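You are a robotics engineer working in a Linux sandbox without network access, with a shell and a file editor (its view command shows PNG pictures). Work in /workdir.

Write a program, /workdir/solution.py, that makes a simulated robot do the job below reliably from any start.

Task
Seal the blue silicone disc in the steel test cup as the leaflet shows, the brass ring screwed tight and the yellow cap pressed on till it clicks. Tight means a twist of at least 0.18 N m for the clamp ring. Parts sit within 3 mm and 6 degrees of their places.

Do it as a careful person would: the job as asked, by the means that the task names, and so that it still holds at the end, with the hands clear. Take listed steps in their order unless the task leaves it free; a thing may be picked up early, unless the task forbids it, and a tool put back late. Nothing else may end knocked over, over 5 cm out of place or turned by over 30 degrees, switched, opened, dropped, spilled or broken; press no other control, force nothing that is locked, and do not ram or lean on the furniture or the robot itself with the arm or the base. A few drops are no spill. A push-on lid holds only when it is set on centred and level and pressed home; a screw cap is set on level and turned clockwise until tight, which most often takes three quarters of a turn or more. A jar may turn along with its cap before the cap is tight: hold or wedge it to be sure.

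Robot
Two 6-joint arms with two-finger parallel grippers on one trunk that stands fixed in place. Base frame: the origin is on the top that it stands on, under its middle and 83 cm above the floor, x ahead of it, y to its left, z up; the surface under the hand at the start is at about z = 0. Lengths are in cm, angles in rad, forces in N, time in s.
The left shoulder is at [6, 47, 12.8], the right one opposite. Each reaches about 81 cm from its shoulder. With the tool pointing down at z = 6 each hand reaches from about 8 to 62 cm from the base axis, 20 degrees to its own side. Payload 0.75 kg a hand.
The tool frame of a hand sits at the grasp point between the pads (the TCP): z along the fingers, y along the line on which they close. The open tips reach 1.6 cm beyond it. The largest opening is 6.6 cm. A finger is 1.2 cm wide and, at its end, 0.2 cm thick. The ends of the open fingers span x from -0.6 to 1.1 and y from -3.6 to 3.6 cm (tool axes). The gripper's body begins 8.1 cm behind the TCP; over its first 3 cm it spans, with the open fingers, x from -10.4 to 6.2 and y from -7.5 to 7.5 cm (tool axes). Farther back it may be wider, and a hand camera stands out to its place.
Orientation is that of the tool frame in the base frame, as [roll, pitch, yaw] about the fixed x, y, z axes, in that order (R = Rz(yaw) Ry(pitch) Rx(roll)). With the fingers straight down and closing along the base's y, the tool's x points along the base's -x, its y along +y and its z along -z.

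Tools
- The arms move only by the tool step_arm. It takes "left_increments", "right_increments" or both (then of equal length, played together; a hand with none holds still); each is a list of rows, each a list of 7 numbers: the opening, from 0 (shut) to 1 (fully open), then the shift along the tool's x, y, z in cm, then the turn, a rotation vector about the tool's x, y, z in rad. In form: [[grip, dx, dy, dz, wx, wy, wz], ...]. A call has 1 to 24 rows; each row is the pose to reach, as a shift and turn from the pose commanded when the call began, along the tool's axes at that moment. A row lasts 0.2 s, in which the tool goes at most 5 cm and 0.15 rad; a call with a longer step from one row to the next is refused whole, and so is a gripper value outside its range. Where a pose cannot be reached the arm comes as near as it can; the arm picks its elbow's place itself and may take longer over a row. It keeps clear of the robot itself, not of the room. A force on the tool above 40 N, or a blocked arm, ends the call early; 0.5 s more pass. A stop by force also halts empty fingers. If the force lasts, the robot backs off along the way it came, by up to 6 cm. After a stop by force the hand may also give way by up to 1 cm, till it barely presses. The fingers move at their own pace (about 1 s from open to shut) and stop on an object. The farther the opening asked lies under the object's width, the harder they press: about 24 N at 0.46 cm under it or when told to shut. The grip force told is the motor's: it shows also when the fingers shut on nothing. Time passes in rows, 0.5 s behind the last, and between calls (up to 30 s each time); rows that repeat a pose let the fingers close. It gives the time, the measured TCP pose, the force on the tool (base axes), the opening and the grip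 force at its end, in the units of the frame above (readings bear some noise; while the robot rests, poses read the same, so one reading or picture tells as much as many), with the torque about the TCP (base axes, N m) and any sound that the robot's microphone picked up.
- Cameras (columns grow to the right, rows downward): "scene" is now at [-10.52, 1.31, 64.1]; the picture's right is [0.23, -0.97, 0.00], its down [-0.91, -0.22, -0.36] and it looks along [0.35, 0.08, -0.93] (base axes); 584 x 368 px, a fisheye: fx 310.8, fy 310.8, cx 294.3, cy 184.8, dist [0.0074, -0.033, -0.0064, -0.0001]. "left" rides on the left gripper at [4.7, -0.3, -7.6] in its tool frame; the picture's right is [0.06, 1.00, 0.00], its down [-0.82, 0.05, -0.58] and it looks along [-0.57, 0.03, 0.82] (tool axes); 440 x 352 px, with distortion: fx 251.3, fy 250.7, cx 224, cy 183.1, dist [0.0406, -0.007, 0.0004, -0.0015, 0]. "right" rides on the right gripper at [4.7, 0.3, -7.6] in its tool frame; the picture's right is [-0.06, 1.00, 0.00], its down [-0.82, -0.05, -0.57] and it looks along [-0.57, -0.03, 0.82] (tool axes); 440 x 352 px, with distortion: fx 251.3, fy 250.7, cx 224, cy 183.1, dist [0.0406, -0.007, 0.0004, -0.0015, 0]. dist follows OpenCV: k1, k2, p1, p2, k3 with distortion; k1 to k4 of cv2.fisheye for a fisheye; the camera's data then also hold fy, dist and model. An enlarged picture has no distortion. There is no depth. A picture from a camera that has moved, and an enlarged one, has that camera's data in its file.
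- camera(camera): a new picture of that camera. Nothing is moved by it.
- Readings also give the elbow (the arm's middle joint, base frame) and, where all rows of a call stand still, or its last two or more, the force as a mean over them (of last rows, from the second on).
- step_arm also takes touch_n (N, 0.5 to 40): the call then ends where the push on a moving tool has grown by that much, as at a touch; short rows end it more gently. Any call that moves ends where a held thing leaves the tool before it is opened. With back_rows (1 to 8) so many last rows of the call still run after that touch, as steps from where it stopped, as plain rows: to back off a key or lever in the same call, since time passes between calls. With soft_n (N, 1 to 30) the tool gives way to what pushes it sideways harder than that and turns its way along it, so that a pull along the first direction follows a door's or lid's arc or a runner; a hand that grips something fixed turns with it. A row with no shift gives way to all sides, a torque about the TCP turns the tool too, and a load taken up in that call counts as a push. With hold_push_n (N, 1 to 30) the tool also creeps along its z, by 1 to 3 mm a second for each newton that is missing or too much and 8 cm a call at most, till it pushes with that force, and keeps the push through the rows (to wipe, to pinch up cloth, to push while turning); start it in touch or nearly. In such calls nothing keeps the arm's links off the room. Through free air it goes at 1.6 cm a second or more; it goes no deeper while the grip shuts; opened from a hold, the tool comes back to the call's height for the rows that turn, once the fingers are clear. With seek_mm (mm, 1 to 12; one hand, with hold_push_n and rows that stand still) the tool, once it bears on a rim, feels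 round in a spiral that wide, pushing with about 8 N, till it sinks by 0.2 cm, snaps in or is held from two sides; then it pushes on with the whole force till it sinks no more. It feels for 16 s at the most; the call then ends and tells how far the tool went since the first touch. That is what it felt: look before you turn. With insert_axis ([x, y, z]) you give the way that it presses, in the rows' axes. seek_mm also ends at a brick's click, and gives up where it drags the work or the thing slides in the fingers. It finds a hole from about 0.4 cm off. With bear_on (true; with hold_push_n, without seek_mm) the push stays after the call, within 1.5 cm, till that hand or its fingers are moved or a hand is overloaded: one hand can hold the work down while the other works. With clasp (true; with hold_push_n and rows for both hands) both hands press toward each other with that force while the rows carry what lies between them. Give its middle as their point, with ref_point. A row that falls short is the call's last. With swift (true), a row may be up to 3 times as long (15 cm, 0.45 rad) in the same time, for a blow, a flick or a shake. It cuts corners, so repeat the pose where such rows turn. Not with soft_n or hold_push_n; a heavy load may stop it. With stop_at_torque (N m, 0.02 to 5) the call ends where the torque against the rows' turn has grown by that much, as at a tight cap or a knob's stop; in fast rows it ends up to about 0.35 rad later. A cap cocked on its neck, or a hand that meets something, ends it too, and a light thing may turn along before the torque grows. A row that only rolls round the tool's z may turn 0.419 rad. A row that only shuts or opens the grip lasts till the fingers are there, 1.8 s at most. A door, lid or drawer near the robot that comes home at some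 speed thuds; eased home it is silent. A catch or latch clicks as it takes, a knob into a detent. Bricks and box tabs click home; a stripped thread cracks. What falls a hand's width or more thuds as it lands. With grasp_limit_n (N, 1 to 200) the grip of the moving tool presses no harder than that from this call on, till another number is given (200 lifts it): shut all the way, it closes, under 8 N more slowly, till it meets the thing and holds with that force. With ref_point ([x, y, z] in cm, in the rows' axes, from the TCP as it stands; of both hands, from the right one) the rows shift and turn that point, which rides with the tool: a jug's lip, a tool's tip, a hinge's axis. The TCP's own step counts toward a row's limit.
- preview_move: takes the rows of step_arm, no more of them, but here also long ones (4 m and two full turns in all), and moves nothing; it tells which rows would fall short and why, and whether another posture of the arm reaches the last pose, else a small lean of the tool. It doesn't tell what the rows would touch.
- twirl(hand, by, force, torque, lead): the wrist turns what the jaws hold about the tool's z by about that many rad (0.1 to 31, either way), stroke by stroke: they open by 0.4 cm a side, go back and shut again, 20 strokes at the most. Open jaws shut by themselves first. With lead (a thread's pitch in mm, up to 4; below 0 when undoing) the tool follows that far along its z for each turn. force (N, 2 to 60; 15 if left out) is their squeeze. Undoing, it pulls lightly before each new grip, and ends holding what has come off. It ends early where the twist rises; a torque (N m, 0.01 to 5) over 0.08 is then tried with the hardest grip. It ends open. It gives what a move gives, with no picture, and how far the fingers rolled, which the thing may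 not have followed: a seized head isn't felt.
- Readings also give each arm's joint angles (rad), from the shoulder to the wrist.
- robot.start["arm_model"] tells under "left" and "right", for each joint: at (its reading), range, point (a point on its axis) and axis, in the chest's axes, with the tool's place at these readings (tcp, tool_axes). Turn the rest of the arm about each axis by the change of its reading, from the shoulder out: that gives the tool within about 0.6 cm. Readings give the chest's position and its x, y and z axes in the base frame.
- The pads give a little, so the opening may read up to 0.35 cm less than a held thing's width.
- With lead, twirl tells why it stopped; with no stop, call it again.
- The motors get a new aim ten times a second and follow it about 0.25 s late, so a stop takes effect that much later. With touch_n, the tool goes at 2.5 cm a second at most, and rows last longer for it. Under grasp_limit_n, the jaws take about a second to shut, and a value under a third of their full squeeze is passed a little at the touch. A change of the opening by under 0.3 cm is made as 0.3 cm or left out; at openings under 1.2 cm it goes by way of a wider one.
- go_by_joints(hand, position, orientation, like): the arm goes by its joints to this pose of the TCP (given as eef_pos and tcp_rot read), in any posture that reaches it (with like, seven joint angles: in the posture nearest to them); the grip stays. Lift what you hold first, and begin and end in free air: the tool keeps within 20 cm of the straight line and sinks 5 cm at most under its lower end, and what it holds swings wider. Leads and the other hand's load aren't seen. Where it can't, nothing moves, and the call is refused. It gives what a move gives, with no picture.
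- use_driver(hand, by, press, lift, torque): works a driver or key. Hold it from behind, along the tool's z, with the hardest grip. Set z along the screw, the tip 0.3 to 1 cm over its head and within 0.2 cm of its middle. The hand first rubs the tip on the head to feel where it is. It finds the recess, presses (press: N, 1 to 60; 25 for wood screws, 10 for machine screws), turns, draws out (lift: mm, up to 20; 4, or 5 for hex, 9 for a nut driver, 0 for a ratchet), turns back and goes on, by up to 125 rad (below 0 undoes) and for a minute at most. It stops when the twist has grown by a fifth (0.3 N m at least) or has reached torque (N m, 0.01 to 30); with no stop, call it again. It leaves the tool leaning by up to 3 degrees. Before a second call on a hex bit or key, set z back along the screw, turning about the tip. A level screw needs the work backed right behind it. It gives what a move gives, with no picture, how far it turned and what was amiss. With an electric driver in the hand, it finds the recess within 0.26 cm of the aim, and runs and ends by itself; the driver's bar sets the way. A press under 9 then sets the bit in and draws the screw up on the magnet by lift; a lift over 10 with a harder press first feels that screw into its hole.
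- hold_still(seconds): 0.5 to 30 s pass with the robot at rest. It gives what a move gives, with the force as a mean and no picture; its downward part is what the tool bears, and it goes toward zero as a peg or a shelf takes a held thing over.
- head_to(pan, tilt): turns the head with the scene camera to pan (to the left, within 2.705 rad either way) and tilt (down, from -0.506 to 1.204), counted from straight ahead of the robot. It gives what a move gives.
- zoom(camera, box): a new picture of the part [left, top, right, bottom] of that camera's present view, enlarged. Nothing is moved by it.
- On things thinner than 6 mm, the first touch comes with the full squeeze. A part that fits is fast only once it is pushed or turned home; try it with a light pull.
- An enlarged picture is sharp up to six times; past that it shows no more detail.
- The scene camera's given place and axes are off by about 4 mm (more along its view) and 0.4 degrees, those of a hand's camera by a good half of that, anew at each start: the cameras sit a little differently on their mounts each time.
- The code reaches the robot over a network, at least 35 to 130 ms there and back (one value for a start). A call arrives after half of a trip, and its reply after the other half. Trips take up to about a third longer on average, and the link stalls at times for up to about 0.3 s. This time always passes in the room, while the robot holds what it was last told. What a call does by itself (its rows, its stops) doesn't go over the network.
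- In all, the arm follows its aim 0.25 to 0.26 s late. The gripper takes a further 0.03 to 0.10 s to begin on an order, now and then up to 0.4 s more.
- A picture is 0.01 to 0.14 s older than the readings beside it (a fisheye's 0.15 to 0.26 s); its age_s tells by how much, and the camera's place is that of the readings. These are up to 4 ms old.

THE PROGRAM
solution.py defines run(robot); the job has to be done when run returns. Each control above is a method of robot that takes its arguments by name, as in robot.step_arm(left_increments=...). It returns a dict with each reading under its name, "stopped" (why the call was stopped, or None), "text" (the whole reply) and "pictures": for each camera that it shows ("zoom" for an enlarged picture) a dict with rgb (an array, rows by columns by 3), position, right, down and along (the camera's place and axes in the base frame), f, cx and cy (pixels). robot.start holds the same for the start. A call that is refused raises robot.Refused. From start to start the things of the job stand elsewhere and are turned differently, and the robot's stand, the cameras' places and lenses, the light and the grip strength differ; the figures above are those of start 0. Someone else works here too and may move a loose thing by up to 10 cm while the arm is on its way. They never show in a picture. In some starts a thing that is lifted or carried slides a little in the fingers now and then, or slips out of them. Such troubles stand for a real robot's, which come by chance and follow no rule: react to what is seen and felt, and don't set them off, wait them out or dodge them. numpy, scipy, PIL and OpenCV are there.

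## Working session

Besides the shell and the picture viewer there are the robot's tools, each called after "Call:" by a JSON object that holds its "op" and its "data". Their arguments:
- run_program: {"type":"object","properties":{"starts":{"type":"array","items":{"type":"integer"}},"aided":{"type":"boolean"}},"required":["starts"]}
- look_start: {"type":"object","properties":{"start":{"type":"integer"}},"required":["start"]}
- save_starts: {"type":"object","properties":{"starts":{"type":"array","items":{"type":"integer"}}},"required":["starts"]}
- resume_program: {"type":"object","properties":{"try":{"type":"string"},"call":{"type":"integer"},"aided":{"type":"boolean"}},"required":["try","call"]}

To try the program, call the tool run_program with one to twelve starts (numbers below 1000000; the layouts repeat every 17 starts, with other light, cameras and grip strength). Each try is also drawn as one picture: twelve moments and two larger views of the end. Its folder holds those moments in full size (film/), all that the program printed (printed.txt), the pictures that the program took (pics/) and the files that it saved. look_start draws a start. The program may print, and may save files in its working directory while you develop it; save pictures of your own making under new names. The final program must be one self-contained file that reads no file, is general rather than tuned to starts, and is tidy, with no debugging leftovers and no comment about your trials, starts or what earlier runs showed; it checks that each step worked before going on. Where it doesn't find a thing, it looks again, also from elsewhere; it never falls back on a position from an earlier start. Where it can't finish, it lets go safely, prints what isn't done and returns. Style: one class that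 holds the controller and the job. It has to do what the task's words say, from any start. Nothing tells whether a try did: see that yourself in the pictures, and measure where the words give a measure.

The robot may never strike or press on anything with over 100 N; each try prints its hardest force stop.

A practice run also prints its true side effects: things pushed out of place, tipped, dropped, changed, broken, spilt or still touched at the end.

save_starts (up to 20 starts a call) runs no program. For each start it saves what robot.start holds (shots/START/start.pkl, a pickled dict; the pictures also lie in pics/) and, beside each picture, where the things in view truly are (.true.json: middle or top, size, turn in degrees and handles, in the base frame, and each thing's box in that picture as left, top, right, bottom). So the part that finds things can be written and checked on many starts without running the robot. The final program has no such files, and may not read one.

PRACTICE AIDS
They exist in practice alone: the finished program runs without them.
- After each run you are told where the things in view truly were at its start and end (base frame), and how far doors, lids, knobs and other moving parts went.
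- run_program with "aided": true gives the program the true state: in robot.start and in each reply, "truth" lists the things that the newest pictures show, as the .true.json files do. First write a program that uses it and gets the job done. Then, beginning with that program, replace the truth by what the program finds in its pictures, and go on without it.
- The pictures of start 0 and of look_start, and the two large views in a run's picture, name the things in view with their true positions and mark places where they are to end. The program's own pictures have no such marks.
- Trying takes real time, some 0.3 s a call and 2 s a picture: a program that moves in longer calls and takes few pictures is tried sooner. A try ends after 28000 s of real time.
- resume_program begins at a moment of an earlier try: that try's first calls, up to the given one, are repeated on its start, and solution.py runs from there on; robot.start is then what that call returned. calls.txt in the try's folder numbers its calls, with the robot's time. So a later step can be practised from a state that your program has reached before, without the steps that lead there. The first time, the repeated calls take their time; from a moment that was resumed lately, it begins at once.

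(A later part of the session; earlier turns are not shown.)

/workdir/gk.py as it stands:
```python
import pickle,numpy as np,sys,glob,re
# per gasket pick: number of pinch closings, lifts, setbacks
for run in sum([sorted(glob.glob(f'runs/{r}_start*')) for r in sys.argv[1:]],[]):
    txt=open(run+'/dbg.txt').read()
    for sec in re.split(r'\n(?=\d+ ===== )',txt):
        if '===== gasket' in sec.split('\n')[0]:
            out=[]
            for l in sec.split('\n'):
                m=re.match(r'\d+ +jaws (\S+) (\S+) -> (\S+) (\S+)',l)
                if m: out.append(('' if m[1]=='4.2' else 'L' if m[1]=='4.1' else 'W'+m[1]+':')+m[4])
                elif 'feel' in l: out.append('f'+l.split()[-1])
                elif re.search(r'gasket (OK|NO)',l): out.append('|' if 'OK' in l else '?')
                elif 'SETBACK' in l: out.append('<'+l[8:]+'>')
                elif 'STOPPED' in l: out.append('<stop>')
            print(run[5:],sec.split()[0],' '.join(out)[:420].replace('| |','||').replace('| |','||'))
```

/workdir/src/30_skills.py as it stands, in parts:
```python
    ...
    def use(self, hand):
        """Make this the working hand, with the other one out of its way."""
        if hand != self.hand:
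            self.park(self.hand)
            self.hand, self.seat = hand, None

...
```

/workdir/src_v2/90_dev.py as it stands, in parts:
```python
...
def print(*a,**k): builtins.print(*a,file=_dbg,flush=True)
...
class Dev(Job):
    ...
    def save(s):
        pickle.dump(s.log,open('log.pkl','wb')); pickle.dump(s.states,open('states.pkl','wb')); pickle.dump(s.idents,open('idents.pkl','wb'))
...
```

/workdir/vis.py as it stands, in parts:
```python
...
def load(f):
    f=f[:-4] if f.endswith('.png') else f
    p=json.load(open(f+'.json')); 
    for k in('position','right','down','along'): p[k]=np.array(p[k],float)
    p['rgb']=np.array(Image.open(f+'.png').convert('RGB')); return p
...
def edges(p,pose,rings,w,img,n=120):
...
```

Call:
{"op": "run_program", "data": {"starts": [34,35,36,37,39,42,43,46,47,48,49,50], "aided": true}}

```text
start 34: the program ran to its end; ended at 986 s after 788 calls; force stops 0; side effects: none; picture: runs/049_start34/film.png
truly, at the start (base frame, cm): test cup middle [2.5, -23.5, 2.2], turned -140.0 degrees; desiccant capsule middle [29.5, 14.4, 1.8], turned -78.0 degrees; flat gasket middle [22.2, 12.9, 1.7], turned -78.0 degrees; silicone disc middle [23.8, 5.1, 1.7], turned -78.0 degrees; flat gasket middle [31.1, 6.6, 1.7], turned -78.0 degrees; slip ring middle [21.6, -14.4, 2.0], turned -89.0 degrees; clamp ring middle [38.6, -27.2, 1.2], turned -127.0 degrees; dust cap middle [11.1, 6.5, 0.6], turned -108.0 degrees; rubber strip middle [35.0, 60.0, 1.9], turned 180.0 degrees; parts board middle [35.0, 60.5, 0.8], turned 180.0 degrees; strip fixture middle [54.0, 58.8, 3.7], turned 180.0 degrees; wiring chart middle [65.0, 42.7, 17.6], turned 180.0 degrees; table sign middle [54.0, 28.0, 5.5], turned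 -174.0 degrees; sealed pad case middle [32.2, -42.5, 1.6], turned -86.0 degrees; sealed button tin middle [23.5, -42.5, 1.7], turned -97.0 degrees; parts board middle [27.0, -42.5, 0.4], turned -90.0 degrees
truly, at the end (base frame, cm): test cup middle [17.1, -4.6, 2.2], turned 179.0 degrees; clamp ring middle [17.1, -4.6, 4.6], turned -172.0 degrees; dust cap middle [17.1, -4.6, 5.6], turned -109.0 degrees; sealed button tin middle [23.5, -42.5, 1.7], turned -97.0 degrees; parts board middle [27.0, -42.5, 0.4], turned -90.0 degrees; sealed pad case middle [32.2, -42.5, 1.6], turned -86.0 degrees; parts board middle [24.6, -18.3, 0.9], turned -89.0 degrees; parts board middle [25.9, 9.6, 0.9], turned -80.0 degrees; rubber strip middle [35.0, 60.0, 1.9], turned 180.0 degrees; parts board middle [35.0, 60.5, 0.8], turned 180.0 degrees; table sign middle [54.0, 28.0, 5.5], turned -174.0 degrees
truly, parts that move: sixth island drawer slides from 0 (shut) to 360 (open) mm: 0 at the start, 0 to 0 on the way, 0 at the end

start 35: the program ran to its end; ended at 1446 s after 1223 calls; force stops 0; side effects: none; picture: runs/049_start35/film.png
truly, at the start (base frame, cm): test cup middle [22.9, -5.2, 2.2], turned -177.0 degrees; desiccant capsule middle [30.1, 24.3, 1.8], turned -97.0 degrees; flat gasket middle [22.6, 25.2, 1.7], turned -97.0 degrees; silicone disc middle [21.6, 17.3, 1.7], turned -97.0 degrees; flat gasket middle [29.1, 16.4, 1.7], turned -97.0 degrees; slip ring middle [21.5, -15.6, 2.0], turned -97.0 degrees; clamp ring middle [27.8, -20.3, 2.0], turned -98.0 degrees; dust cap middle [14.8, -29.0, 1.0], turned -149.0 degrees; parts board middle [24.0, -19.9, 0.9], turned -97.0 degrees; parts board middle [25.1, 20.9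, 0.9], turned -97.0 degrees; table sign middle [54.0, 28.0, 5.5], turned -174.0 degrees; leaflet middle [67.3, -6.1, 13.3], turned -102.0 degrees; sealed pad case middle [32.2, -42.5, 1.6], turned -86.0 degrees; parts board middle [27.0, -42.5, 0.4], turned -90.0 degrees; sealed button tin middle [23.5, -42.5, 1.7], turned -97.0 degrees; wiring chart middle [65.0, 42.7, 17.6], turned 180.0 degrees
truly, at the end (base frame, cm): test cup middle [23.1, -5.1, 2.2], turned 162.0 degrees; desiccant capsule middle [23.1, -5.0, 2.0], turned -105.0 degrees; flat gasket middle [23.2, -5.2, 3.8], turned -29.0 degrees; flat gasket middle [23.1, -5.2, 3.4], turned -113.0 degrees; clamp ring middle [23.1, -5.1, 4.6], turned -132.0 degrees; dust cap middle [23.1, -5.1, 5.6], turned 149.0 degrees; sealed button tin middle [23.5, -42.5, 1.7], turned -97.0 degrees; parts board middle [27.0, -42.5, 0.4], turned -90.0 degrees; sealed pad case middle [32.2, -42.5, 1.6], turned -86.0 degrees; parts board middle [25.1, 21.1, 0.9], turned -97.0 degrees; parts board middle [24.0, -19.9, 0.9], turned -97.0 degrees; rubber strip middle [35.0, 60.0, 1.9], turned 180.0 degrees; parts board middle [35.0, 60.5, 0.8], turned 180.0 degrees; table sign middle [54.0, 28.0, 5.5], turned -174.0 degrees
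truly, parts that move: sixth island drawer slides from 0 (shut) to 360 (open) mm: 0 at the start, 0 to 0 on the way, 0 at the end; seventh island drawer slides from 0 (shut) to 360 (open) mm: 0 at the start, 0 to 0 on the way, 0 at the end

start 36: the program ran to its end; ended at 609 s after 417 calls; force stops 0; side effects: none; picture: runs/049_start36/film.png
truly, at the start (base frame, cm): test cup middle [22.3, -0.8, 2.2], turned -104.0 degrees; desiccant capsule middle [31.2, 24.9, 1.8], turned -103.0 degrees; flat gasket middle [23.9, 26.6, 1.7], turned -103.0 degrees; silicone disc middle [22.1, 18.8, 1.7], turned -103.0 degrees; flat gasket middle [29.4, 17.1, 1.7], turned -103.0 degrees; slip ring middle [20.5, -16.6, 2.0], turned -98.0 degrees; clamp ring middle [27.7, -30.7, 1.8], turned 91.0 degrees; dust cap middle [8.0, -9.7, 0.6], turned -115.0 degrees; parts board middle [25.9, 22.0, 0.9], turned -103.0 degrees; parts board middle [22.9, -21.0, 0.9], turned -98.0 degrees; table sign middle [54.0, 28.0, 5.5], turned -174.0 degrees; sealed pad case middle [32.2, -42.5, 1.6], turned -86.0 degrees; parts board middle [27.0, -42.5, 0.4], turned -90.0 degrees; sealed button tin middle [23.5, -42.5, 1.7], turned -97.0 degrees; wiring chart middle [65.0, 42.7, 17.6], turned 180.0 degrees
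truly, at the end (base frame, cm): test cup middle [22.1, -1.2, 2.2], turned -124.0 degrees; desiccant capsule middle [22.0, -1.1, 2.0], turned -126.0 degrees; flat gasket middle [22.1, -1.2, 3.4], turned -115.0 degrees; clamp ring middle [22.1, -1.2, 4.6], turned 145.0 degrees; dust cap middle [22.1, -1.2, 5.6], turned -115.0 degrees; sealed button tin middle [23.5, -42.5, 1.7], turned -97.0 degrees; parts board middle [27.0, -42.5, 0.4], turned -90.0 degrees; sealed pad case middle [32.2, -42.5, 1.6], turned -86.0 degrees; parts board middle [25.9, 22.7, 0.9], turned -105.0 degrees; parts board middle [22.9, -21.0, 0.9], turned -98.0 degrees; rubber strip middle [35.0, 60.0, 1.9], turned 180.0 degrees; parts board middle [35.0, 60.5, 0.8], turned 180.0 degrees; table sign middle [54.0, 28.0, 5.5], turned -174.0 degrees

start 37: the program ran to its end; ended at 1472 s after 1192 calls; force stops 0; side effects: none; picture: runs/049_start37/film.png
truly, at the start (base frame, cm): test cup middle [11.7, 12.3, 2.2], turned -98.0 degrees; desiccant capsule middle [30.0, 17.7, 1.8], turned -88.0 degrees; flat gasket middle [22.5, 17.5, 1.7], turned -88.0 degrees; silicone disc middle [22.7, 9.5, 1.7], turned -88.0 degrees; flat gasket middle [30.2, 9.7, 1.7], turned -88.0 degrees; slip ring middle [18.0, -15.9, 2.0], turned -100.0 degrees; clamp ring middle [29.6, -29.9, 1.6], turned 29.0 degrees; dust cap middle [10.3, 2.2, 0.6], turned -56.0 degrees; parts board middle [25.6, 13.6, 0.9], turned -88.0 degrees; table sign middle [54.0, 28.0, 5.5], turned -174.0 degrees; parts board middle [20.2, -20.4, 0.9], turned -100.0 degrees; wiring chart middle [65.0, 42.7, 17.6], turned 180.0 degrees; leaflet middle [71.8, -11.6, 13.3], turned -104.0 degrees; rubber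 strip middle [35.0, 60.0, 1.9], turned 180.0 degrees; parts board middle [35.0, 60.5, 0.8], turned 180.0 degrees; strip fixture middle [54.0, 58.8, 3.7], turned 180.0 degrees
truly, at the end (base frame, cm): test cup middle [18.6, -2.9, 2.2], turned -140.0 degrees; desiccant capsule middle [18.7, -2.9, 2.0], turned -132.0 degrees; flat gasket middle [18.6, -2.9, 3.4], turned -131.0 degrees; clamp ring middle [18.6, -2.9, 4.6], turned -23.0 degrees; dust cap middle [18.6, -2.9, 5.6], turned -27.0 degrees; sealed button tin middle [23.5, -42.5, 1.7], turned -97.0 degrees; parts board middle [27.0, -42.5, 0.4], turned -90.0 degrees; sealed pad case middle [32.2, -42.5, 1.6], turned -86.0 degrees; parts board middle [20.2, -20.4, 0.9], turned -100.0 degrees; parts board middle [25.6, 13.3, 0.9], turned -88.0 degrees; rubber strip middle [35.0, 60.0, 1.9], turned 180.0 degrees; parts board middle [35.0, 60.5, 0.8], turned 180.0 degrees; table sign middle [54.0, 28.0, 5.5], turned -174.0 degrees
truly, parts that move: sixth island drawer slides from 0 (shut) to 360 (open) mm: 0 at the start, 0 to 0 on the way, 0 at the end

start 39: the program ran to its end; ended at 1739 s after 1442 calls; force stops 0; side effects: none; picture: runs/049_start39/film.png
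truly, at the start (base frame, cm): test cup middle [17.4, 2.8, 2.2], turned -23.0 degrees; desiccant capsule middle [28.4, 25.8, 1.8], turned -78.0 degrees; flat gasket middle [21.1, 24.3, 1.7], turned -78.0 degrees; silicone disc middle [22.8, 16.4, 1.7], turned -78.0 degrees; flat gasket middle [30.1, 18.0, 1.7], turned -78.0 degrees; slip ring middle [22.8, -13.9, 2.0], turned -123.0 degrees; clamp ring middle [29.5, -29.3, 1.6], turned 22.0 degrees; dust cap middle [13.7, -24.9, 1.1], turned 28.0 degrees; parts board middle [23.1, -18.9, 0.9], turned -123.0 degrees; parts board middle [24.9, 21.0, 0.9], turned -78.0 degrees; table sign middle [54.0, 28.0, 5.5], turned -174.0 degrees; sealed pad case middle [32.2, -42.5, 1.6], turned -86.0 degrees; parts board middle [27.0, -42.5, 0.4], turned -90.0 degrees; sealed button tin middle [23.5, -42.5, 1.7], turned -97.0 degrees
truly, at the end (base frame, cm): test cup middle [17.4, 2.7, 2.2], turned -43.0 degrees; desiccant capsule middle [17.4, 2.6, 2.0], turned -116.0 degrees; silicone disc middle [17.5, 2.7, 3.6], turned -98.0 degrees; flat gasket middle [17.4, 2.7, 3.4], turned -97.0 degrees; clamp ring middle [17.4, 2.7, 4.6], turned 6.0 degrees; dust cap middle [17.4, 2.7, 5.6], turned -30.0 degrees; sealed button tin middle [23.5, -42.5, 1.7], turned -97.0 degrees; parts board middle [27.0, -42.5, 0.4], turned -90.0 degrees; sealed pad case middle [32.2, -42.5, 1.6], turned -86.0 degrees; parts board middle [24.9, 20.3, 0.9], turned -76.0 degrees; parts board middle [23.1, -18.9, 0.9], turned -123.0 degrees; rubber strip middle [35.0, 60.0, 1.9], turned 180.0 degrees; parts board middle [35.0, 60.5, 0.8], turned 180.0 degrees; table sign middle [54.0, 28.0, 5.5], turned -174.0 degrees
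truly, parts that move: sixth island drawer slides from 0 (shut) to 360 (open) mm: 0 at the start, 0 to 0 on the way, 0 at the end

start 42: the program ran to its end; ended at 1344 s after 1063 calls; force stops 0; side effects: none; picture: runs/049_start42/film.png
truly, at the start (base frame, cm): test cup middle [21.3, 4.2, 2.2], turned -59.0 degrees; desiccant capsule middle [28.5, 26.5, 1.8], turned -82.0 degrees; flat gasket middle [21.1, 25.4, 1.7], turned -82.0 degrees; silicone disc middle [22.2, 17.5, 1.7], turned -82.0 degrees; flat gasket middle [29.7, 18.6, 1.7], turned -82.0 degrees; slip ring middle [18.6, -16.2, 2.0], turned -113.0 degrees; clamp ring middle [40.5, -21.3, 1.2], turned 25.0 degrees; dust cap middle [25.9, -7.1, 0.6], turned 59.0 degrees; parts board middle [24.6, 21.9, 0.9], turned -82.0 degrees; table sign middle [54.0, 28.0, 5.5], turned -174.0 degrees; parts board middle [19.9, -21.1, 0.9], turned -113.0 degrees; wiring chart middle [65.0, 42.7, 17.6], turned 180.0 degrees; rubber strip middle [35.0, 60.0, 1.9], turned 180.0 degrees; parts board middle [35.0, 60.5, 0.8], turned 180.0 degrees; strip fixture middle [54.0, 58.8, 3.7], turned 180.0 degrees
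truly, at the end (base frame, cm): test cup middle [25.4, 0.3, 2.2], turned 116.0 degrees; desiccant capsule middle [25.4, 0.3, 2.0], turned 71.0 degrees; flat gasket middle [25.4, 0.3, 3.4], turned 85.0 degrees; clamp ring middle [25.4, 0.3, 4.6], turned -168.0 degrees; dust cap middle [25.4, 0.3, 5.6], turned 107.0 degrees; sealed button tin middle [23.5, -42.5, 1.7], turned -97.0 degrees; parts board middle [27.0, -42.5, 0.4], turned -90.0 degrees; sealed pad case middle [32.2, -42.5, 1.6], turned -86.0 degrees; parts board middle [24.6, 21.6, 0.9], turned -81.0 degrees; parts board middle [19.9, -21.1, 0.9], turned -113.0 degrees; rubber strip middle [35.0, 60.0, 1.9], turned 180.0 degrees; parts board middle [35.0, 60.5, 0.8], turned 180.0 degrees; table sign middle [54.0, 28.0, 5.5], turned -174.0 degrees
truly, parts that move: sixth island drawer slides from 0 (shut) to 360 (open) mm: 0 at the start, 0 to 0 on the way, 0 at the end

start 43: the program ran to its end; ended at 1312 s after 1152 calls; force stops 12, the hardest at 51 N; side effects: none; picture: runs/049_start43/film.png
truly, at the start (base frame, cm): test cup middle [17.8, 4.2, 2.2], turned -4.0 degrees; desiccant capsule middle [28.6, 27.6, 1.8], turned -74.0 degrees; flat gasket middle [21.4, 25.5, 1.7], turned -74.0 degrees; silicone disc middle [23.6, 17.8, 1.7], turned -74.0 degrees; flat gasket middle [30.8, 19.9, 1.7], turned -74.0 degrees; slip ring middle [22.6, -14.4, 2.0], turned -90.0 degrees; clamp ring middle [31.3, -31.3, 1.2], turned 92.0 degrees; dust cap middle [16.4, -26.5, 1.1], turned 0.0 degrees; parts board middle [25.4, 22.5, 0.9], turned -74.0 degrees; parts board middle [25.6, -18.4, 0.9], turned -90.0 degrees; table sign middle [54.0, 28.0, 5.5], turned -174.0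 degrees; wiring chart middle [65.8, 42.3, 17.6], turned -179.0 degrees; sealed pad case middle [32.2, -42.5, 1.6], turned -86.0 degrees; sealed button tin middle [23.5, -42.5, 1.7], turned -97.0 degrees; rubber strip middle [35.0, 60.0, 1.9], turned 180.0 degrees; parts board middle [27.0, -42.5, 0.4], turned -90.0 degrees
truly, at the end (base frame, cm): test cup middle [15.9, 1.6, 2.2], turned -15.0 degrees; desiccant capsule middle [16.0, 1.6, 2.0], turned -84.0 degrees; flat gasket middle [29.1, 24.4, 0.9], turned 82.0 degrees; silicone disc middle [15.9, 1.7, 3.6], turned -86.0 degrees; flat gasket middle [15.9, 1.7, 3.4], turned -78.0 degrees; slip ring middle [22.6, -14.4, 2.0], turned -90.0 degrees; clamp ring middle [31.3, -31.3, 1.2], turned 92.0 degrees; dust cap middle [16.4, -26.5, 1.1], turned 0.0 degrees; sealed button tin middle [23.5, -42.5, 1.7], turned -97.0 degrees; parts board middle [27.0, -42.5, 0.4], turned -90.0 degrees; sealed pad case middle [32.2, -42.5, 1.6], turned -86.0 degrees; parts board middle [26.1, 20.4, 0.9], turned -76.0 degrees; parts board middle [25.6, -18.4, 0.9], turned -90.0 degrees; rubber strip middle [35.0, 60.0, 1.9], turned 180.0 degrees; table sign middle [54.0, 28.0, 5.5], turned -174.0 degrees; parts board middle [35.0, 60.5, 0.8], turned 180.0 degrees
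truly, parts that move: sixth island drawer slides from 0 (shut) to 360 (open) mm: 0 at the start, 0 to 0 on the way, 0 at the end

start 46: the program ran to its end; ended at 2267 s after 2094 calls; force stops 0; side effects: none; picture: runs/049_start46/film.png
truly, at the start (base frame, cm): test cup middle [26.6, -2.7, 2.2], turned -9.0 degrees; desiccant capsule middle [30.9, 19.7, 1.8], turned -89.0 degrees; flat gasket middle [23.4, 19.7, 1.7], turned -89.0 degrees; silicone disc middle [23.4, 11.7, 1.7], turned -89.0 degrees; flat gasket middle [30.9, 11.7, 1.7], turned -89.0 degrees; slip ring middle [18.1, -16.6, 2.0], turned -106.0 degrees; clamp ring middle [27.9, -27.3, 1.8], turned -119.0 degrees; dust cap middle [18.7, -3.8, 0.6], turned -39.0 degrees; parts board middle [26.4, 15.7, 0.9], turned -89.0 degrees; parts board middle [19.9, -21.3, 0.9], turned -106.0 degrees; table sign middle [54.0, 28.0, 5.5], turned -174.0 degrees; sealed pad case middle [32.2, -42.5, 1.6], turned -86.0 degrees; sealed button tin middle [23.5, -42.5, 1.7], turned -97.0 degrees; parts board middle [27.0, -42.5, 0.4], turned -90.0 degrees; leaflet middle [70.4, -1.5, 13.3], turned -92.0 degrees; wiring chart middle [65.0, 42.7, 17.6], turned 180.0 degrees
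truly, at the end (base frame, cm): test cup middle [26.6, -2.7, 2.2], turned -9.0 degrees; desiccant capsule middle [26.6, -2.8, 2.0], turned -99.0 degrees; flat gasket middle [23.2, 20.3, 1.7], turned -92.0 degrees; silicone disc middle [23.2, 12.4, 1.7], turned -90.0 degrees; flat gasket middle [31.3, 11.5, 1.6], turned -140.0 degrees; slip ring middle [18.1, -16.6, 2.0], turned -106.0 degrees; clamp ring middle [27.9, -27.3, 1.8], turned -119.0 degrees; dust cap middle [18.7, -3.8, 0.6], turned -39.0 degrees; sealed button tin middle [23.5, -42.5, 1.7], turned -97.0 degrees; parts board middle [27.0, -42.5, 0.4], turned -90.0 degrees; sealed pad case middle [32.2, -42.5, 1.6], turned -86.0 degrees; parts board middle [19.9, -21.3, 0.9], turned -106.0 degrees; parts board middle [26.2, 16.4, 0.9], turned -90.0 degrees; rubber strip middle [35.0, 60.0, 1.9], turned 180.0 degrees; parts board middle [35.0, 60.5, 0.8], turned 180.0 degrees; table sign middle [54.0, 28.0, 5.5], turned -174.0 degrees
truly, parts that move: sixth island drawer slides from 0 (shut) to 360 (open) mm: 0 at the start, 0 to 0 on the way, 0 at the end

start 47: the program ran to its end; ended at 456 s after 320 calls; force stops 0; side effects: none; picture: runs/049_start47/film.png
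truly, at the start (base frame, cm): test cup middle [20.8, 0.0, 2.2], turned 59.0 degrees; desiccant capsule middle [31.0, 20.4, 1.8], turned -94.0 degrees; flat gasket middle [23.5, 21.0, 1.7], turned -94.0 degrees; silicone disc middle [23.0, 13.0, 1.7], turned -94.0 degrees; flat gasket middle [30.4, 12.4, 1.7], turned -94.0 degrees; slip ring middle [23.5, -14.0, 2.0], turned -95.0 degrees; clamp ring middle [28.9, -32.0, 1.2], turned -61.0 degrees; dust cap middle [9.1, -29.7, 0.6], turned -138.0 degrees; parts board middle [26.2, 16.7, 0.9], turned -94.0 degrees; parts board middle [26.1, -18.3, 0.9], turned -95.0 degrees; table sign middle [54.0, 28.0, 5.5], turned -174.0 degrees; sealed pad case middle [32.2, -42.5, 1.6], turned -86.0 degrees; parts board middle [27.0, -42.5, 0.4], turned -90.0 degrees; sealed button tin middle [23.5, -42.5, 1.7], turned -97.0 degrees; leaflet middle [70.4, -8.0, 13.3], turned -103.0 degrees; wiring chart middle [65.0, 42.7, 17.6], turned 180.0 degrees
truly, at the end (base frame, cm): test cup middle [20.2, 0.3, 2.2], turned 6.0 degrees; desiccant capsule middle [20.3, 0.4, 2.0], turned -134.0 degrees; flat gasket middle [20.2, 0.3, 3.4], turned -148.0 degrees; clamp ring middle [20.2, 0.3, 4.6], turned -137.0 degrees; dust cap middle [20.2, 0.3, 5.6], turned -138.0 degrees; sealed button tin middle [23.5, -42.5, 1.7], turned -97.0 degrees; parts board middle [27.0, -42.5, 0.4], turned -90.0 degrees; sealed pad case middle [32.2, -42.5, 1.6], turned -86.0 degrees; parts board middle [26.1, -18.3, 0.9], turned -95.0 degrees; parts board middle [26.2, 16.7, 0.9], turned -94.0 degrees; rubber strip middle [35.0, 60.0, 1.9], turned 180.0 degrees; parts board middle [35.0, 60.5, 0.8], turned 180.0 degrees; table sign middle [54.0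, 28.0, 5.5], turned -174.0 degrees
truly, parts that move: sixth island drawer slides from 0 (shut) to 360 (open) mm: 0 at the start, 0 to 0 on the way, 0 at the end; seventh island drawer slides from 0 (shut) to 360 (open) mm: 0 at the start, 0 to 0 on the way, 0 at the end

start 48: the program ran to its end; ended at 799 s after 657 calls; force stops 0; side effects: none; picture: runs/049_start48/film.png
truly, at the start (base frame, cm): test cup middle [9.0, 6.2, 2.2], turned 96.0 degrees; desiccant capsule middle [27.3, 28.1, 1.8], turned -76.0 degrees; flat gasket middle [20.0, 26.2, 1.7], turned -76.0 degrees; silicone disc middle [22.0, 18.5, 1.7], turned -76.0 degrees; flat gasket middle [29.2, 20.3, 1.7], turned -76.0 degrees; slip ring middle [18.8, -15.4, 2.0], turned -79.0 degrees; clamp ring middle [32.4, -19.9, 1.8], turned 57.0 degrees; dust cap middle [21.8, -4.4, 0.6], turned -175.0 degrees; parts board middle [23.9, 23.1, 0.9], turned -76.0 degrees; parts board middle [22.5, -18.7, 0.9], turned -79.0 degrees; table sign middle [54.0, 28.0, 5.5], turned -174.0 degrees; wiring chart middle [65.0, 42.7, 17.6], turned 180.0 degrees; leaflet middle [72.8, -9.5, 13.3], turned -102.0 degrees; rubber strip middle [35.0, 60.0, 1.9], turned 180.0 degrees; parts board middle [35.0, 60.5, 0.8], turned 180.0 degrees; sealed pad case middle [32.2, -42.5, 1.6], turned -86.0 degrees
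truly, at the end (base frame, cm): test cup middle [30.9, 0.2, 2.2], turned 97.0 degrees; desiccant capsule middle [30.8, 0.3, 2.0], turned -82.0 degrees; silicone disc middle [30.8, 0.2, 3.6], turned -78.0 degrees; flat gasket middle [32.1, 22.2, 1.2], turned -137.0 degrees; slip ring middle [18.8, -15.4, 2.0], turned -79.0 degrees; clamp ring middle [32.4, -19.9, 1.8], turned 57.0 degrees; dust cap middle [21.8, -4.4, 0.6], turned -175.0 degrees; sealed button tin middle [23.5, -42.5, 1.7], turned -97.0 degrees; parts board middle [27.0, -42.5, 0.4], turned -90.0 degrees; sealed pad case middle [32.2, -42.5, 1.6], turned -86.0 degrees; parts board middle [23.9, 23.0, 0.9], turned -76.0 degrees; parts board middle [22.5, -18.7, 0.9], turned -79.0 degrees; rubber strip middle [35.0, 60.0, 1.9], turned 180.0 degrees; parts board middle [35.0, 60.5, 0.8], turned 180.0 degrees; table sign middle [54.0, 28.0, 5.5], turned -174.0 degrees
truly, parts that move: sixth island drawer slides from 0 (shut) to 360 (open) mm: 0 at the start, 0 to 0 on the way, 0 at the end

start 49: the program ran to its end; ended at 2192 s after 1907 calls; force stops 0; side effects: none; picture: runs/049_start49/film.png
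truly, at the start (base frame, cm): test cup middle [14.2, 6.0, 2.2], turned -95.0 degrees; desiccant capsule middle [29.1, 24.7, 1.8], turned -95.0 degrees; flat gasket middle [21.6, 25.3, 1.7], turned -95.0 degrees; silicone disc middle [20.9, 17.4, 1.7], turned -95.0 degrees; flat gasket middle [28.3, 16.7, 1.7], turned -95.0 degrees; slip ring middle [19.4, -14.6, 2.0], turned -84.0 degrees; clamp ring middle [39.8, -26.2, 1.2], turned 115.0 degrees; dust cap middle [8.4, -22.5, 0.6], turned 176.0 degrees; parts board middle [22.8, -18.3, 0.9], turned -84.0 degrees; parts board middle [24.2, 21.1, 0.9], turned -95.0 degrees; table sign middle [54.0, 28.0, 5.5], turned -174.0 degrees; leaflet middle [68.3, -11.6, 13.3], turned -94.0 degrees; wiring chart middle [65.0, 42.7, 17.6], turned 180.0 degrees; rubber strip middle [35.0, 60.0, 1.9], turned 180.0 degrees; parts board middle [35.0, 60.5, 0.8], turned 180.0 degrees; sealed pad case middle [32.2, -42.5, 1.6], turned -86.0 degrees
truly, at the end (base frame, cm): test cup middle [20.5, -6.2, 2.2], turned -96.0 degrees; desiccant capsule middle [20.6, -6.2, 2.0], turned -96.0 degrees; flat gasket middle [21.5, 25.2, 1.7], turned -95.0 degrees; silicone disc middle [20.9, 17.4, 1.7], turned -95.0 degrees; flat gasket middle [28.0, 16.3, 1.7], turned -132.0 degrees; slip ring middle [19.4, -14.6, 2.0], turned -84.0 degrees; clamp ring middle [39.8, -26.2, 1.2], turned 115.0 degrees; dust cap middle [8.4, -22.5, 0.6], turned 176.0 degrees; sealed button tin middle [23.5, -42.5, 1.7], turned -97.0 degrees; parts board middle [27.0, -42.5, 0.4], turned -90.0 degrees; sealed pad case middle [32.2, -42.5, 1.6], turned -86.0 degrees; parts board middle [24.2, 21.1, 0.9], turned -95.0 degrees; parts board middle [22.8,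 -18.3, 0.9], turned -84.0 degrees; rubber strip middle [35.0, 60.0, 1.9], turned 180.0 degrees; parts board middle [35.0, 60.5, 0.8], turned 180.0 degrees; table sign middle [54.0, 28.0, 5.5], turned -174.0 degrees
truly, parts that move: sixth island drawer slides from 0 (shut) to 360 (open) mm: 0 at the start, 0 to 0 on the way, 0 at the end

start 50: the program ran to its end; ended at 2107 s after 1938 calls; force stops 0; side effects: none; picture: runs/049_start50/film.png
truly, at the start (base frame, cm): test cup middle [25.5, -4.1, 2.2], turned -111.0 degrees; desiccant capsule middle [29.1, 22.8, 1.8], turned -104.0 degrees; flat gasket middle [21.8, 24.6, 1.7], turned -104.0 degrees; silicone disc middle [19.8, 16.9, 1.7], turned -104.0 degrees; flat gasket middle [27.1, 15.0, 1.7], turned -104.0 degrees; slip ring middle [23.9, -15.6, 2.0], turned -101.0 degrees; clamp ring middle [40.7, -24.4, 1.2], turned -131.0 degrees; dust cap middle [15.0, 0.8, 0.6], turned -89.0 degrees; parts board middle [23.7, 20.0, 0.9], turned -104.0 degrees; table sign middle [54.0, 28.0, 5.5], turned -174.0 degrees; parts board middle [26.1, -20.1, 0.9], turned -101.0 degrees; wiring chart middle [65.0, 42.7, 17.6], turned 180.0 degrees; sealed button tin middle [23.5, -42.5, 1.7], turned -97.0 degrees; sealed pad case middle [32.2, -42.5, 1.6], turned -86.0 degrees; leaflet middle [68.5, -3.6, 13.3], turned -98.0 degrees; parts board middle [27.0, -42.5, 0.4], turned -90.0 degrees
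truly, at the end (base frame, cm): test cup middle [25.5, -4.1, 2.2], turned -111.0 degrees; desiccant capsule middle [25.5, -4.1, 2.0], turned -117.0 degrees; flat gasket middle [22.2, 24.3, 1.7], turned -112.0 degrees; silicone disc middle [19.8, 16.8, 1.7], turned -104.0 degrees; flat gasket middle [27.0, 14.8, 1.7], turned -117.0 degrees; slip ring middle [23.9, -15.6, 2.0], turned -101.0 degrees; clamp ring middle [40.7, -24.4, 1.2], turned -131.0 degrees; dust cap middle [15.0, 0.8, 0.6], turned -89.0 degrees; sealed button tin middle [23.5, -42.5, 1.7], turned -97.0 degrees; parts board middle [27.0, -42.5, 0.4], turned -90.0 degrees; sealed pad case middle [32.2, -42.5, 1.6], turned -86.0 degrees; parts board middle [23.7, 19.9, 0.9], turned -104.0 degrees; parts board middle [26.1, -20.1, 0.9], turned -101.0 degrees; rubber strip middle [35.0, 60.0, 1.9], turned 180.0 degrees; parts board middle [35.0, 60.5, 0.8], turned 180.0 degrees; table sign middle [54.0, 28.0, 5.5], turned -174.0 degrees
truly, parts that move: sixth island drawer slides from 0 (shut) to 360 (open) mm: 0 at the start, 0 to 0 on the way, 0 at the end
```

```bash
cd /workdir; python3 gk.py 049 | cut -c1-330
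```

```text
049_start34 68 |||| 0.1 0.0 | 1.5 f0.50 | f0.77 |||
049_start34 147 ||| 0.0 0.1 | 0.1 0.1 | 0.0 0.1 | 0.1 0.0 || 0.1 0.1 | 0.0 0.1 || 0.1 0.2 f0.03 0.1 || 0.0 0.2 f0.07 0.1 || 0.0 0.1 | 0.0 0.1 | 0.0 0.0 | 0.1 0.0 || 0.0 0.1 | 0.0 0.1 <the gasket can't be held lightly enough> ||| 0.0 0.1 || 0.1 0.0 || 0.0 0.0 | 0.1 0.2 f0.03 0.3 f0.03 0.0 || 0.0 0.1 | 0.2 f0.17 0.1 0.1 | 0.1 0.0 
049_start35 61 ||| 0.1 0.0 || 0.5 f0.80 | f0.43 |||
049_start35 133 ||| 0.1 0.0 || 0.1 0.1 || 0.0 0.0 | 0.1 0.1 | 0.0 0.0 | 0.0 0.1 | 0.1 0.0 | 0.1 0.0 | 0.2 f0.03 0.0 0.1 | 0.0 0.1 | 0.0 0.1 || 0.1 0.0 || 0.1 0.1 | 0.1 0.1 <the gasket can't be held lightly enough> ||| 0.1 0.0 | 0.0 0.1 | 0.1 0.0 || 0.0 0.0 | 0.1 0.0 | 0.1 0.0 | 0.1 0.0 || 0.0 0.0 | 0.0 0.1 | 0.0 0.1 | 0.1 0.1 | 
049_start36 40 ||| 0.1 0.0 || 0.5 f0.53 | f0.87 |||
049_start36 113 |||| 0.1 0.1 | 0.0 0.0 || 0.0 0.1 | 0.0 0.1 || 0.0 0.1 || 0.9 f0.23 0.1 0.0 ? <the gasket is not between the fingers> || W1.6:0.0 W0.0:8.2 | f8.20 || W1.2:0.1 |
049_start37 87 ||| 0.3 f0.50 | f0.50 |||
049_start37 153 ||| 0.0 0.0 | 0.0 0.1 || 0.0 0.0 | 0.0 0.0 || 0.1 0.1 | 0.0 0.0 | 0.0 0.0 || 0.1 0.0 | 0.1 0.3 f0.20 0.1 || 0.0 0.2 f0.20 0.0 | 0.0 0.1 | 0.1 0.0 | 0.1 0.1 || 0.1 0.1 <the gasket can't be held lightly enough> |||| 0.0 0.0 || 0.2 f0.07 0.0 0.2 f0.13 0.1 | 0.1 0.1 | 0.7 f0.77 | f0.00 ||| 0.0 0.1 || 0.1 0.1 || 0.1 0
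049_start39 41 ||| 1.1 f0.73 | f0.97 |||
049_start39 97 ||| 0.0 0.0 || 0.0 0.0 | 0.1 0.0 || 0.0 0.1 | 0.0 0.1 || 0.0 0.1 | 0.1 0.0 | 0.1 0.0 || 0.1 0.1 || 0.0 0.0 | 0.1 0.0 || 0.1 0.1 || 0.0 0.0 | 0.0 0.0 <the gasket can't be held lightly enough> |||| 0.0 0.0 | 0.1 0.0 || 0.0 0.0 | 0.0 0.0 | 0.0 0.1 | 0.0 0.0 | 0.0 0.5 f0.07 0.1 || 0.0 0.1 | 0.1 0.0 | 0.1 0.1 | 0.1 0.1
049_start42 46 ||| 0.1 0.1 | 0.1 0.0 || 0.5 f0.67 | f0.70 ||||
049_start42 132 ||| 0.0 0.0 | 0.1 0.1 | 0.1 0.1 || 0.0 0.0 || 0.0 0.1 || 0.0 0.9 f0.27 0.0 | 0.4 f0.23 0.1 0.0 | 0.0 0.1 | 0.0 0.0 | 0.1 0.0 | 0.0 0.0 | 0.1 0.0 | 0.1 0.1 | 0.1 0.1 <the gasket can't be held lightly enough> ||| 0.1 0.1 | 0.0 0.0 | 0.0 0.0 | 0.1 0.1 | 0.1 0.0 || 0.4 f0.70 | f0.13 ||| 0.1 0.1 || 0.1 0.1 | 0.2 f0.17
049_start43 46 ||| 0.0 0.1 || 0.6 f0.73 | f1.03 |||
049_start43 120 ||| 0.5 f0.17 0.2 f0.10 0.0 0.1 | 0.1 0.0 || 0.2 f0.10 0.1 0.0 | 0.0 0.1 | 0.1 0.1 | 0.0 0.0 || 0.1 0.0 || 0.1 0.1 || 0.0 0.0 | 0.1 0.1 | 0.1 0.0 || 0.1 0.0 | 0.0 0.1 | 0.1 0.6 f0.40 |||| 0.0 0.1 || 0.1 0.1 | 0.0 0.1 | 0.2 f0.00 0.0 0.0 || 0.1 0.1 | 0.9 f0.53 |||| 0.2 f0.30 0.1 0.0 | 0.3 f0.10 0.0 0.1 | 0.1 0.1 |
049_start46 44 ||| 0.6 f0.43 | f0.00 ||| 0.0 0.1 | 0.4 f0.10 0.0 0.2 f0.03 0.0 || 0.6 f0.37 | f0.20 ||| 0.4 f0.30 0.7 f0.53 | f0.03 ||| 0.1 0.0 || 0.5 f0.13 0.0 0.1 | 0.0 0.0 | 0.1 0.0 | 0.1 0.0 | 0.2 f0.03 0.0 0.1 || 0.1 0.0 | 0.5 f0.10 0.1 0.1 || 0.0 0.1 | 0.1 0.0 | 0.1 0.0 | 0.1 0.0 || 0.1 0.1 || 0.1 0.1 <the gasket can't be 
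049_start47 45 ||| 0.5 f0.93 | f0.57 ||||
049_start47 118 ||| 1.0 f0.87 | f0.90 |||
049_start48 65 ||| 0.1 0.1 | 1.0 f1.00 0.3 f0.40 | f0.27 |||
049_start48 133 ||| 0.2 f0.00 0.0 0.1 || 0.0 0.1 | 0.0 0.4 f0.03 0.1 | 0.1 0.0 | 0.1 0.0 | 0.0 0.0 | 0.0 0.1 | 0.1 0.0 | 0.0 0.0 | 0.1 0.0 || 0.1 0.0 || 0.1 0.0 | 0.1 0.1 || 0.0 0.1 <the gasket can't be held lightly enough> |||| 0.0 0.1 | 0.1 0.0 | 0.1 0.1 || 0.1 0.1 ? <the gasket is not between the fingers> ? ? <the gasket is n
049_start49 72 ||| 0.1 0.0 | 0.0 0.1 ||| 0.0 0.2 f0.07 0.0 | 0.0 0.1 | 0.1 0.1 | 0.1 0.0 || 0.0 0.2 f0.07 0.2 f0.40 | f0.00 |||| 0.1 0.1 | 0.1 0.0 || 0.0 0.1 | 0.0 0.0 || 0.1 0.2 f0.07 0.0 | 0.1 0.1 | 0.1 0.0 | 0.0 0.0 | 0.5 f0.10 0.7 f0.30 0.0 0.0 | 0.1 0.1 || 0.0 0.0 || 0.1 0.0 || 0.1 0.0 || 0.0 0.0 <the gasket can't be held l
049_start50 39 ||| 0.1 0.0 | 1.5 f1.07 0.1 0.2 f0.30 0.0 | 0.1 0.1 | 0.2 f0.03 0.0 0.1 | 0.1 0.0 || 0.2 f0.07 0.1 0.0 | 0.0 0.0 || 0.2 f0.07 0.0 0.8 f0.13 0.4 f0.10 0.1 | 0.0 0.0 || 0.3 f0.30 0.1 0.1 | 0.1 0.0 | 0.0 0.1 | 0.1 0.0 || 0.1 0.1 <the gasket can't be held lightly enough> ||| 0.0 0.1 | 0.0 0.0 || 0.2 f0.10 0.0 0.0 | 0.
```

```bash
cd /workdir && cat > g3.py <<'E'
import pickle,numpy as np,sys,glob
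from scipy.spatial.transform import Rotation as R
rows=[]
for run in sorted(glob.glob('runs/04[5689]_start*')):
    L=pickle.load(open(run+'/log.pkl','rb')); I=pickle.load(open(run+'/idents.pkl','rb')); S=pickle.load(open(run+'/states.pkl','rb'))
    I=[i for i in I if i['name']=='gasket' and i['fit'].found]
    prev=None
    for k,e in enumerate(L):
        kw=e['kw']; rr=kw.get('left_increments')
        if not rr: continue
        g=rr[-1][0]*6.6
        if abs(g-4.2)<.005 and prev is not None and abs(prev-4.8)<.01 and kw.get('grasp_limit_n')==200:
            r=e['r']; p=np.array(r['left_eef_pos']); Ro=R.from_euler('xyz',r['left_tcp_rot']).as_matrix()
            T=[t for t in r.get('truth') or [] if 'gasket' in t['name']]
            i=[i for i in I if i['n']<=e['n']]
            if T and i:
                t=min(T,key=lambda t:np.hypot(*(np.array(t['centre'])-p)[:2]))
                lean=pickle.loads(S[e['n']-1])['lean']['left']; Rt=lean@Ro
                c=Rt.T@(i[-1]['fit'].centre-p)-[.6,0,1.6]
                yaw=np.degrees(np.arctan2(Rt[1,1],Rt[0,1]))
                rows.append((int(run[5:8]),int(run[14:]),e['n'],*c,yaw,t['yaw'],r['left_opening'],r['left_finger_force'],t['centre'][0]>26.5))
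        prev=g
A=np.array(rows,float); np.save('g3.npy',A); print(len(A))
E
python3 g3.py; python3 - <<'E'
import numpy as np,matplotlib; matplotlib.use('Agg'); import matplotlib.pyplot as P
A=np.load('/workdir/g3.npy'); f=A[:,9]
fig,ax=P.subplots(2,3,figsize=(15,8)); ax=ax.ravel()
for a,(x,n) in zip(ax,[(A[:,3],'x'),(A[:,4],'y'),(A[:,5],'z'),((A[:,6]-A[:,7])%22.5,'phase22.5'),((A[:,6]-A[:,7])%30,'phase30'),(A[:,8],'opening')]):
    a.scatter(x+np.random.randn(len(x))*.002,np.minimum(f,2)+np.random.rand(len(f))*.08,s=4,c=A[:,0]); a.set_title(n)
P.tight_layout(); P.savefig('/workdir/pics/a.png',dpi=80)
E
```

```text
2174Traceback (most recent call last):
  File "<stdin>", line 1, in <module>
ModuleNotFoundError: No module named 'matplotlib'
```

View /workdir/pics/a.png

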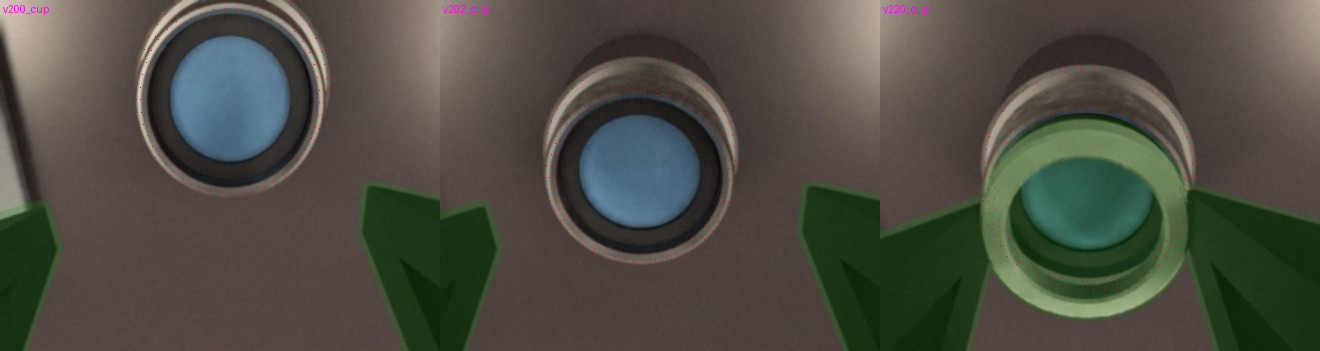

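```bash
cd /workdir && python3 - <<'E'
import numpy as np
A=np.load('/workdir/g3.npy'); f=A[:,9]
def tab(x,edges,n):
    print(n,' '.join('%g:%d/%d'%(round(a,2),np.sum((x>=a)&(x<b)&(f>=0.4)),np.sum((x>=a)&(x<b))) for a,b in zip(edges,edges[1:])))
tab(A[:,3],np.arange(-.2,.21,.05),'x'); tab(A[:,4],np.arange(-.1,.11,.025),'y'); tab(A[:,5],np.arange(-.54,-.28,.03),'z')
for m in (22.5,30,15,18,20,45): tab((A[:,6]-A[:,7])%m,np.linspace(0,m,16),'ph%g'%m)
for o in np.unique(A[:,8]): print(o,np.sum(A[:,8]==o),np.sum((A[:,8]==o)&(f>=.4)),end=' | ')
print()
for s in np.unique(A[:,1]):
  for far in (0,1):
    k=(A[:,1]==s)&(A[:,10]==far)
    if k.any(): print(int(s),far,k.sum(),(f[k]>=.4).sum(),'open %.3f'%A[k,8].mean(),end=' | ')
E
```

```text
x -0.2:0/11 -0.15:5/67 -0.1:12/278 -0.05:32/596 -0:45/692 0.05:25/364 0.1:7/119 0.15:4/34
y -0.1:5/105 -0.08:8/190 -0.05:17/220 -0.03:15/313 -0:10/320 0.02:22/353 0.05:19/233 0.07:7/174
z -0.54:0/1 -0.51:1/33 -0.48:13/192 -0.45:24/447 -0.42:38/665 -0.39:30/534 -0.36:14/230 -0.33:6/52
ph22.5 0:18/141 1.5:21/169 3:15/153 4.5:6/142 6:8/147 7.5:5/153 9:4/155 10.5:8/155 12:4/137 13.5:8/144 15:9/117 16.5:8/150 18:7/126 19.5:11/149 21:4/136
ph30 0:10/145 2:9/147 4:10/147 6:8/145 8:10/147 10:6/135 12:7/132 14:9/136 16:5/148 18:11/146 20:5/125 22:15/145 24:15/161 26:5/174 28:11/141
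ph15 0:10/125 1:8/153 2:6/158 3:14/125 4:10/152 5:5/134 6:5/136 7:14/156 8:10/135 9:15/160 10:9/137 11:7/160 12:8/161 13:8/133 14:7/149
ph18 0:12/118 1.2:11/146 2.4:10/120 3.6:11/145 4.8:12/144 6:14/141 7.2:8/174 8.4:4/126 9.6:9/149 10.8:12/153 12:6/155 13.2:10/159 14.4:6/149 15.6:8/147 16.8:3/148
ph20 0:8/114 1.33:11/151 2.67:16/131 4:16/168 5.33:6/143 6.67:6/146 8:8/147 9.33:7/157 10.67:6/150 12:8/156 13.33:6/125 14.67:11/129 16:3/168 17.33:11/152 18.67:13/137
ph45 0:12/157 3:13/162 6:4/150 9:6/149 12:5/137 15:5/127 18:11/100 21:15/134 24:18/149 27:9/139 30:7/152 33:5/149 36:10/143 39:7/159 42:9/167
4.14 4 0 | 4.15 9 2 | 4.16 20 4 | 4.17 6 0 | 4.18 64 21 | 4.19 74 20 | 4.2 535 19 | 4.21 687 21 | 4.22 556 22 | 4.23 104 8 | 4.24 33 1 | 4.25 25 4 | 4.26 47 4 | 4.27 2 2 | 4.32 1 1 | 4.35 2 2 | 4.37 2 2 | 4.4 3 3 | 
17 0 4 0 open 4.200 | 17 1 13 2 open 4.198 | 18 0 5 0 open 4.210 | 18 1 14 2 open 4.184 | 19 0 5 2 open 4.184 | 19 1 12 2 open 4.182 | 20 0 48 6 open 4.196 | 20 1 9 2 open 4.181 | 21 0 1 1 open 4.200 | 21 1 1 1 open 4.200 | 22 0 13 1 open 4.195 | 22 1 4 2 open 4.185 | 23 0 11 2 open 4.198 | 23 1 16 2 open 4.199 | 24 0 29 3 open 4.195 | 24 1 2 2 open 4.190 | 27 0 7 0 open 4.190 | 27 1 5 1 open 4.206 | 28 0 2 2 open 4.180 | 28 1 2 2 open 4.180 | 34 0 74 2 open 4.200 | 34 1 5 1 open 4.192 | 35 0 140 1 open 4.200 | 35 1 4 1 open 4.185 | 36 0 13 1 open 4.210 | 36 1 3 1 open 4.153 | 37 0 152 7 open 4.220 | 37 1 1 0 open 4.180 | 39 0 218 12 open 4.219 | 39 1 1 1 open 4.180 | 42 0 131 8 open 4.209 | 42 1 5 1 open 4.180 | 43 0 128 3 open 4.217 | 43 1 17 12 open 4.281 | 46 0 212 4 open 4.220 | 46 1 159 15 open 4.228 | 47 0 1 1 open 4.190 | 47 1 1 1 open 4.190 | 48 0 4 1 open 4.183 | 48 1 38 1 open 4.200 | 49 0 34 2 open 4.206 | 49 1 289 13 open 4.206 | 50 0 73 6 open 4.208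 | 50 1 268 6 open 4.210 | 
```

```bash
cd /workdir && python3 - <<'E'
import pickle,numpy as np
for run,a,b in (('049_start39',0,260),('049_start47',0,150),('049_start35',0,200)):
    L=pickle.load(open(f'runs/{run}/log.pkl','rb')); out=[];last=None
    for e in L[a:b]:
        rr=e['kw'].get('left_increments')
        if not rr: continue
        s='%.2f>%.2f'%(rr[-1][0]*6.6,e['r']['left_opening'])
        if e['r']['left_finger_force']>.25: s+='*'
        if s!=last: out.append(s)
        last=s
    print(run,' '.join(out)[:1100],'\n')
E
```

```text
049_start39 6.60>6.61 4.20>4.21 0.00>2.84* 3.70>3.65 6.60>6.55 5.40>5.34 4.80>4.76* 4.20>4.18* 4.90>4.87 6.60>6.58 5.40>5.37 0.00>4.15* 4.90>4.93 6.60>6.61 5.40>5.39 4.80>4.81 4.20>4.21 4.80>4.81 4.20>4.21 5.30>5.31 4.80>4.81 4.20>4.21 4.80>4.81 4.20>4.21 5.30>5.31 4.80>4.81 4.20>4.21 4.80>4.81 4.20>4.21 5.30>5.31 4.80>4.81 4.20>4.21 4.80>4.81 4.20>4.21 5.30>5.31 4.80>4.81 4.20>4.21 4.80>4.81 4.20>4.21 5.30>5.31 4.80>4.81 4.20>4.21 4.80>4.81 4.20>4.21 5.30>5.31 4.80>4.81 4.20>4.21 4.80>4.81 4.20>4.21 5.30>5.31 4.80>4.81 4.20>4.21 4.80>4.81 4.20>4.21 5.30>5.31 4.80>4.81 4.20>4.21 4.80>4.81 4.20>4.21 5.30>5.31 4.80>4.81 4.20>4.21 4.80>4.81 4.20>4.21 5.30>5.31 4.80>4.81 4.20>4.21 4.80>4.81 4.20>4.21 5.30>5.31 4.80>4.81 4.20>4.21 4.80>4.81 4.20>4.21 5.30>5.31 4.80>4.81 4.20>4.21 4.80>4.81 4.20>4.21 5.30>5.31 4.80>4.81 4.20>4.21 4.80>4.81 4.20>4.21 5.30>5.31 6.60>6.61 5.40>5.39 

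049_start47 6.60>6.59 4.20>4.19 0.00>2.88* 3.70>3.68 6.60>6.56 5.40>5.38 4.80>4.77 4.20>4.19* 4.20>4.19 4.20>4.19* 4.20>4.19 4.20>4.19* 4.20>4.19 4.20>4.19* 4.20>4.19 4.20>4.19* 4.90>4.90 6.60>6.59 5.40>5.38 0.00>4.16* 4.90>4.86 6.60>6.56 5.40>5.38 4.80>4.77 4.20>4.19* 4.90>4.90 6.60>6.59 

049_start35 6.60>6.60 4.20>4.20 0.00>2.88* 3.70>3.66 6.60>6.57 5.40>5.37 4.80>4.77 4.20>4.17 4.80>4.77 4.20>4.17 5.30>5.28 4.80>4.77 4.20>4.20* 4.20>4.20 4.20>4.20* 4.20>4.20 4.20>4.20* 4.20>4.20 4.90>4.89 6.60>6.60 5.40>5.40 0.00>4.11* 4.90>4.89 6.60>6.60 5.40>5.40 4.80>4.80 4.20>4.20 4.80>4.80 4.20>4.20 5.30>5.31 4.80>4.80 4.20>4.20 4.80>4.80 4.20>4.20 5.30>5.31 4.80>4.80 4.20>4.20 4.80>4.80 4.20>4.20 5.30>5.31 4.80>4.80 4.20>4.20 4.80>4.80 4.20>4.20 5.30>5.31 4.80>4.80 4.20>4.20 4.80>4.80 4.20>4.20 5.30>5.31 4.80>4.80 4.20>4.20 4.80>4.80 4.20>4.20 5.30>5.31 4.80>4.80 4.20>4.20 
```

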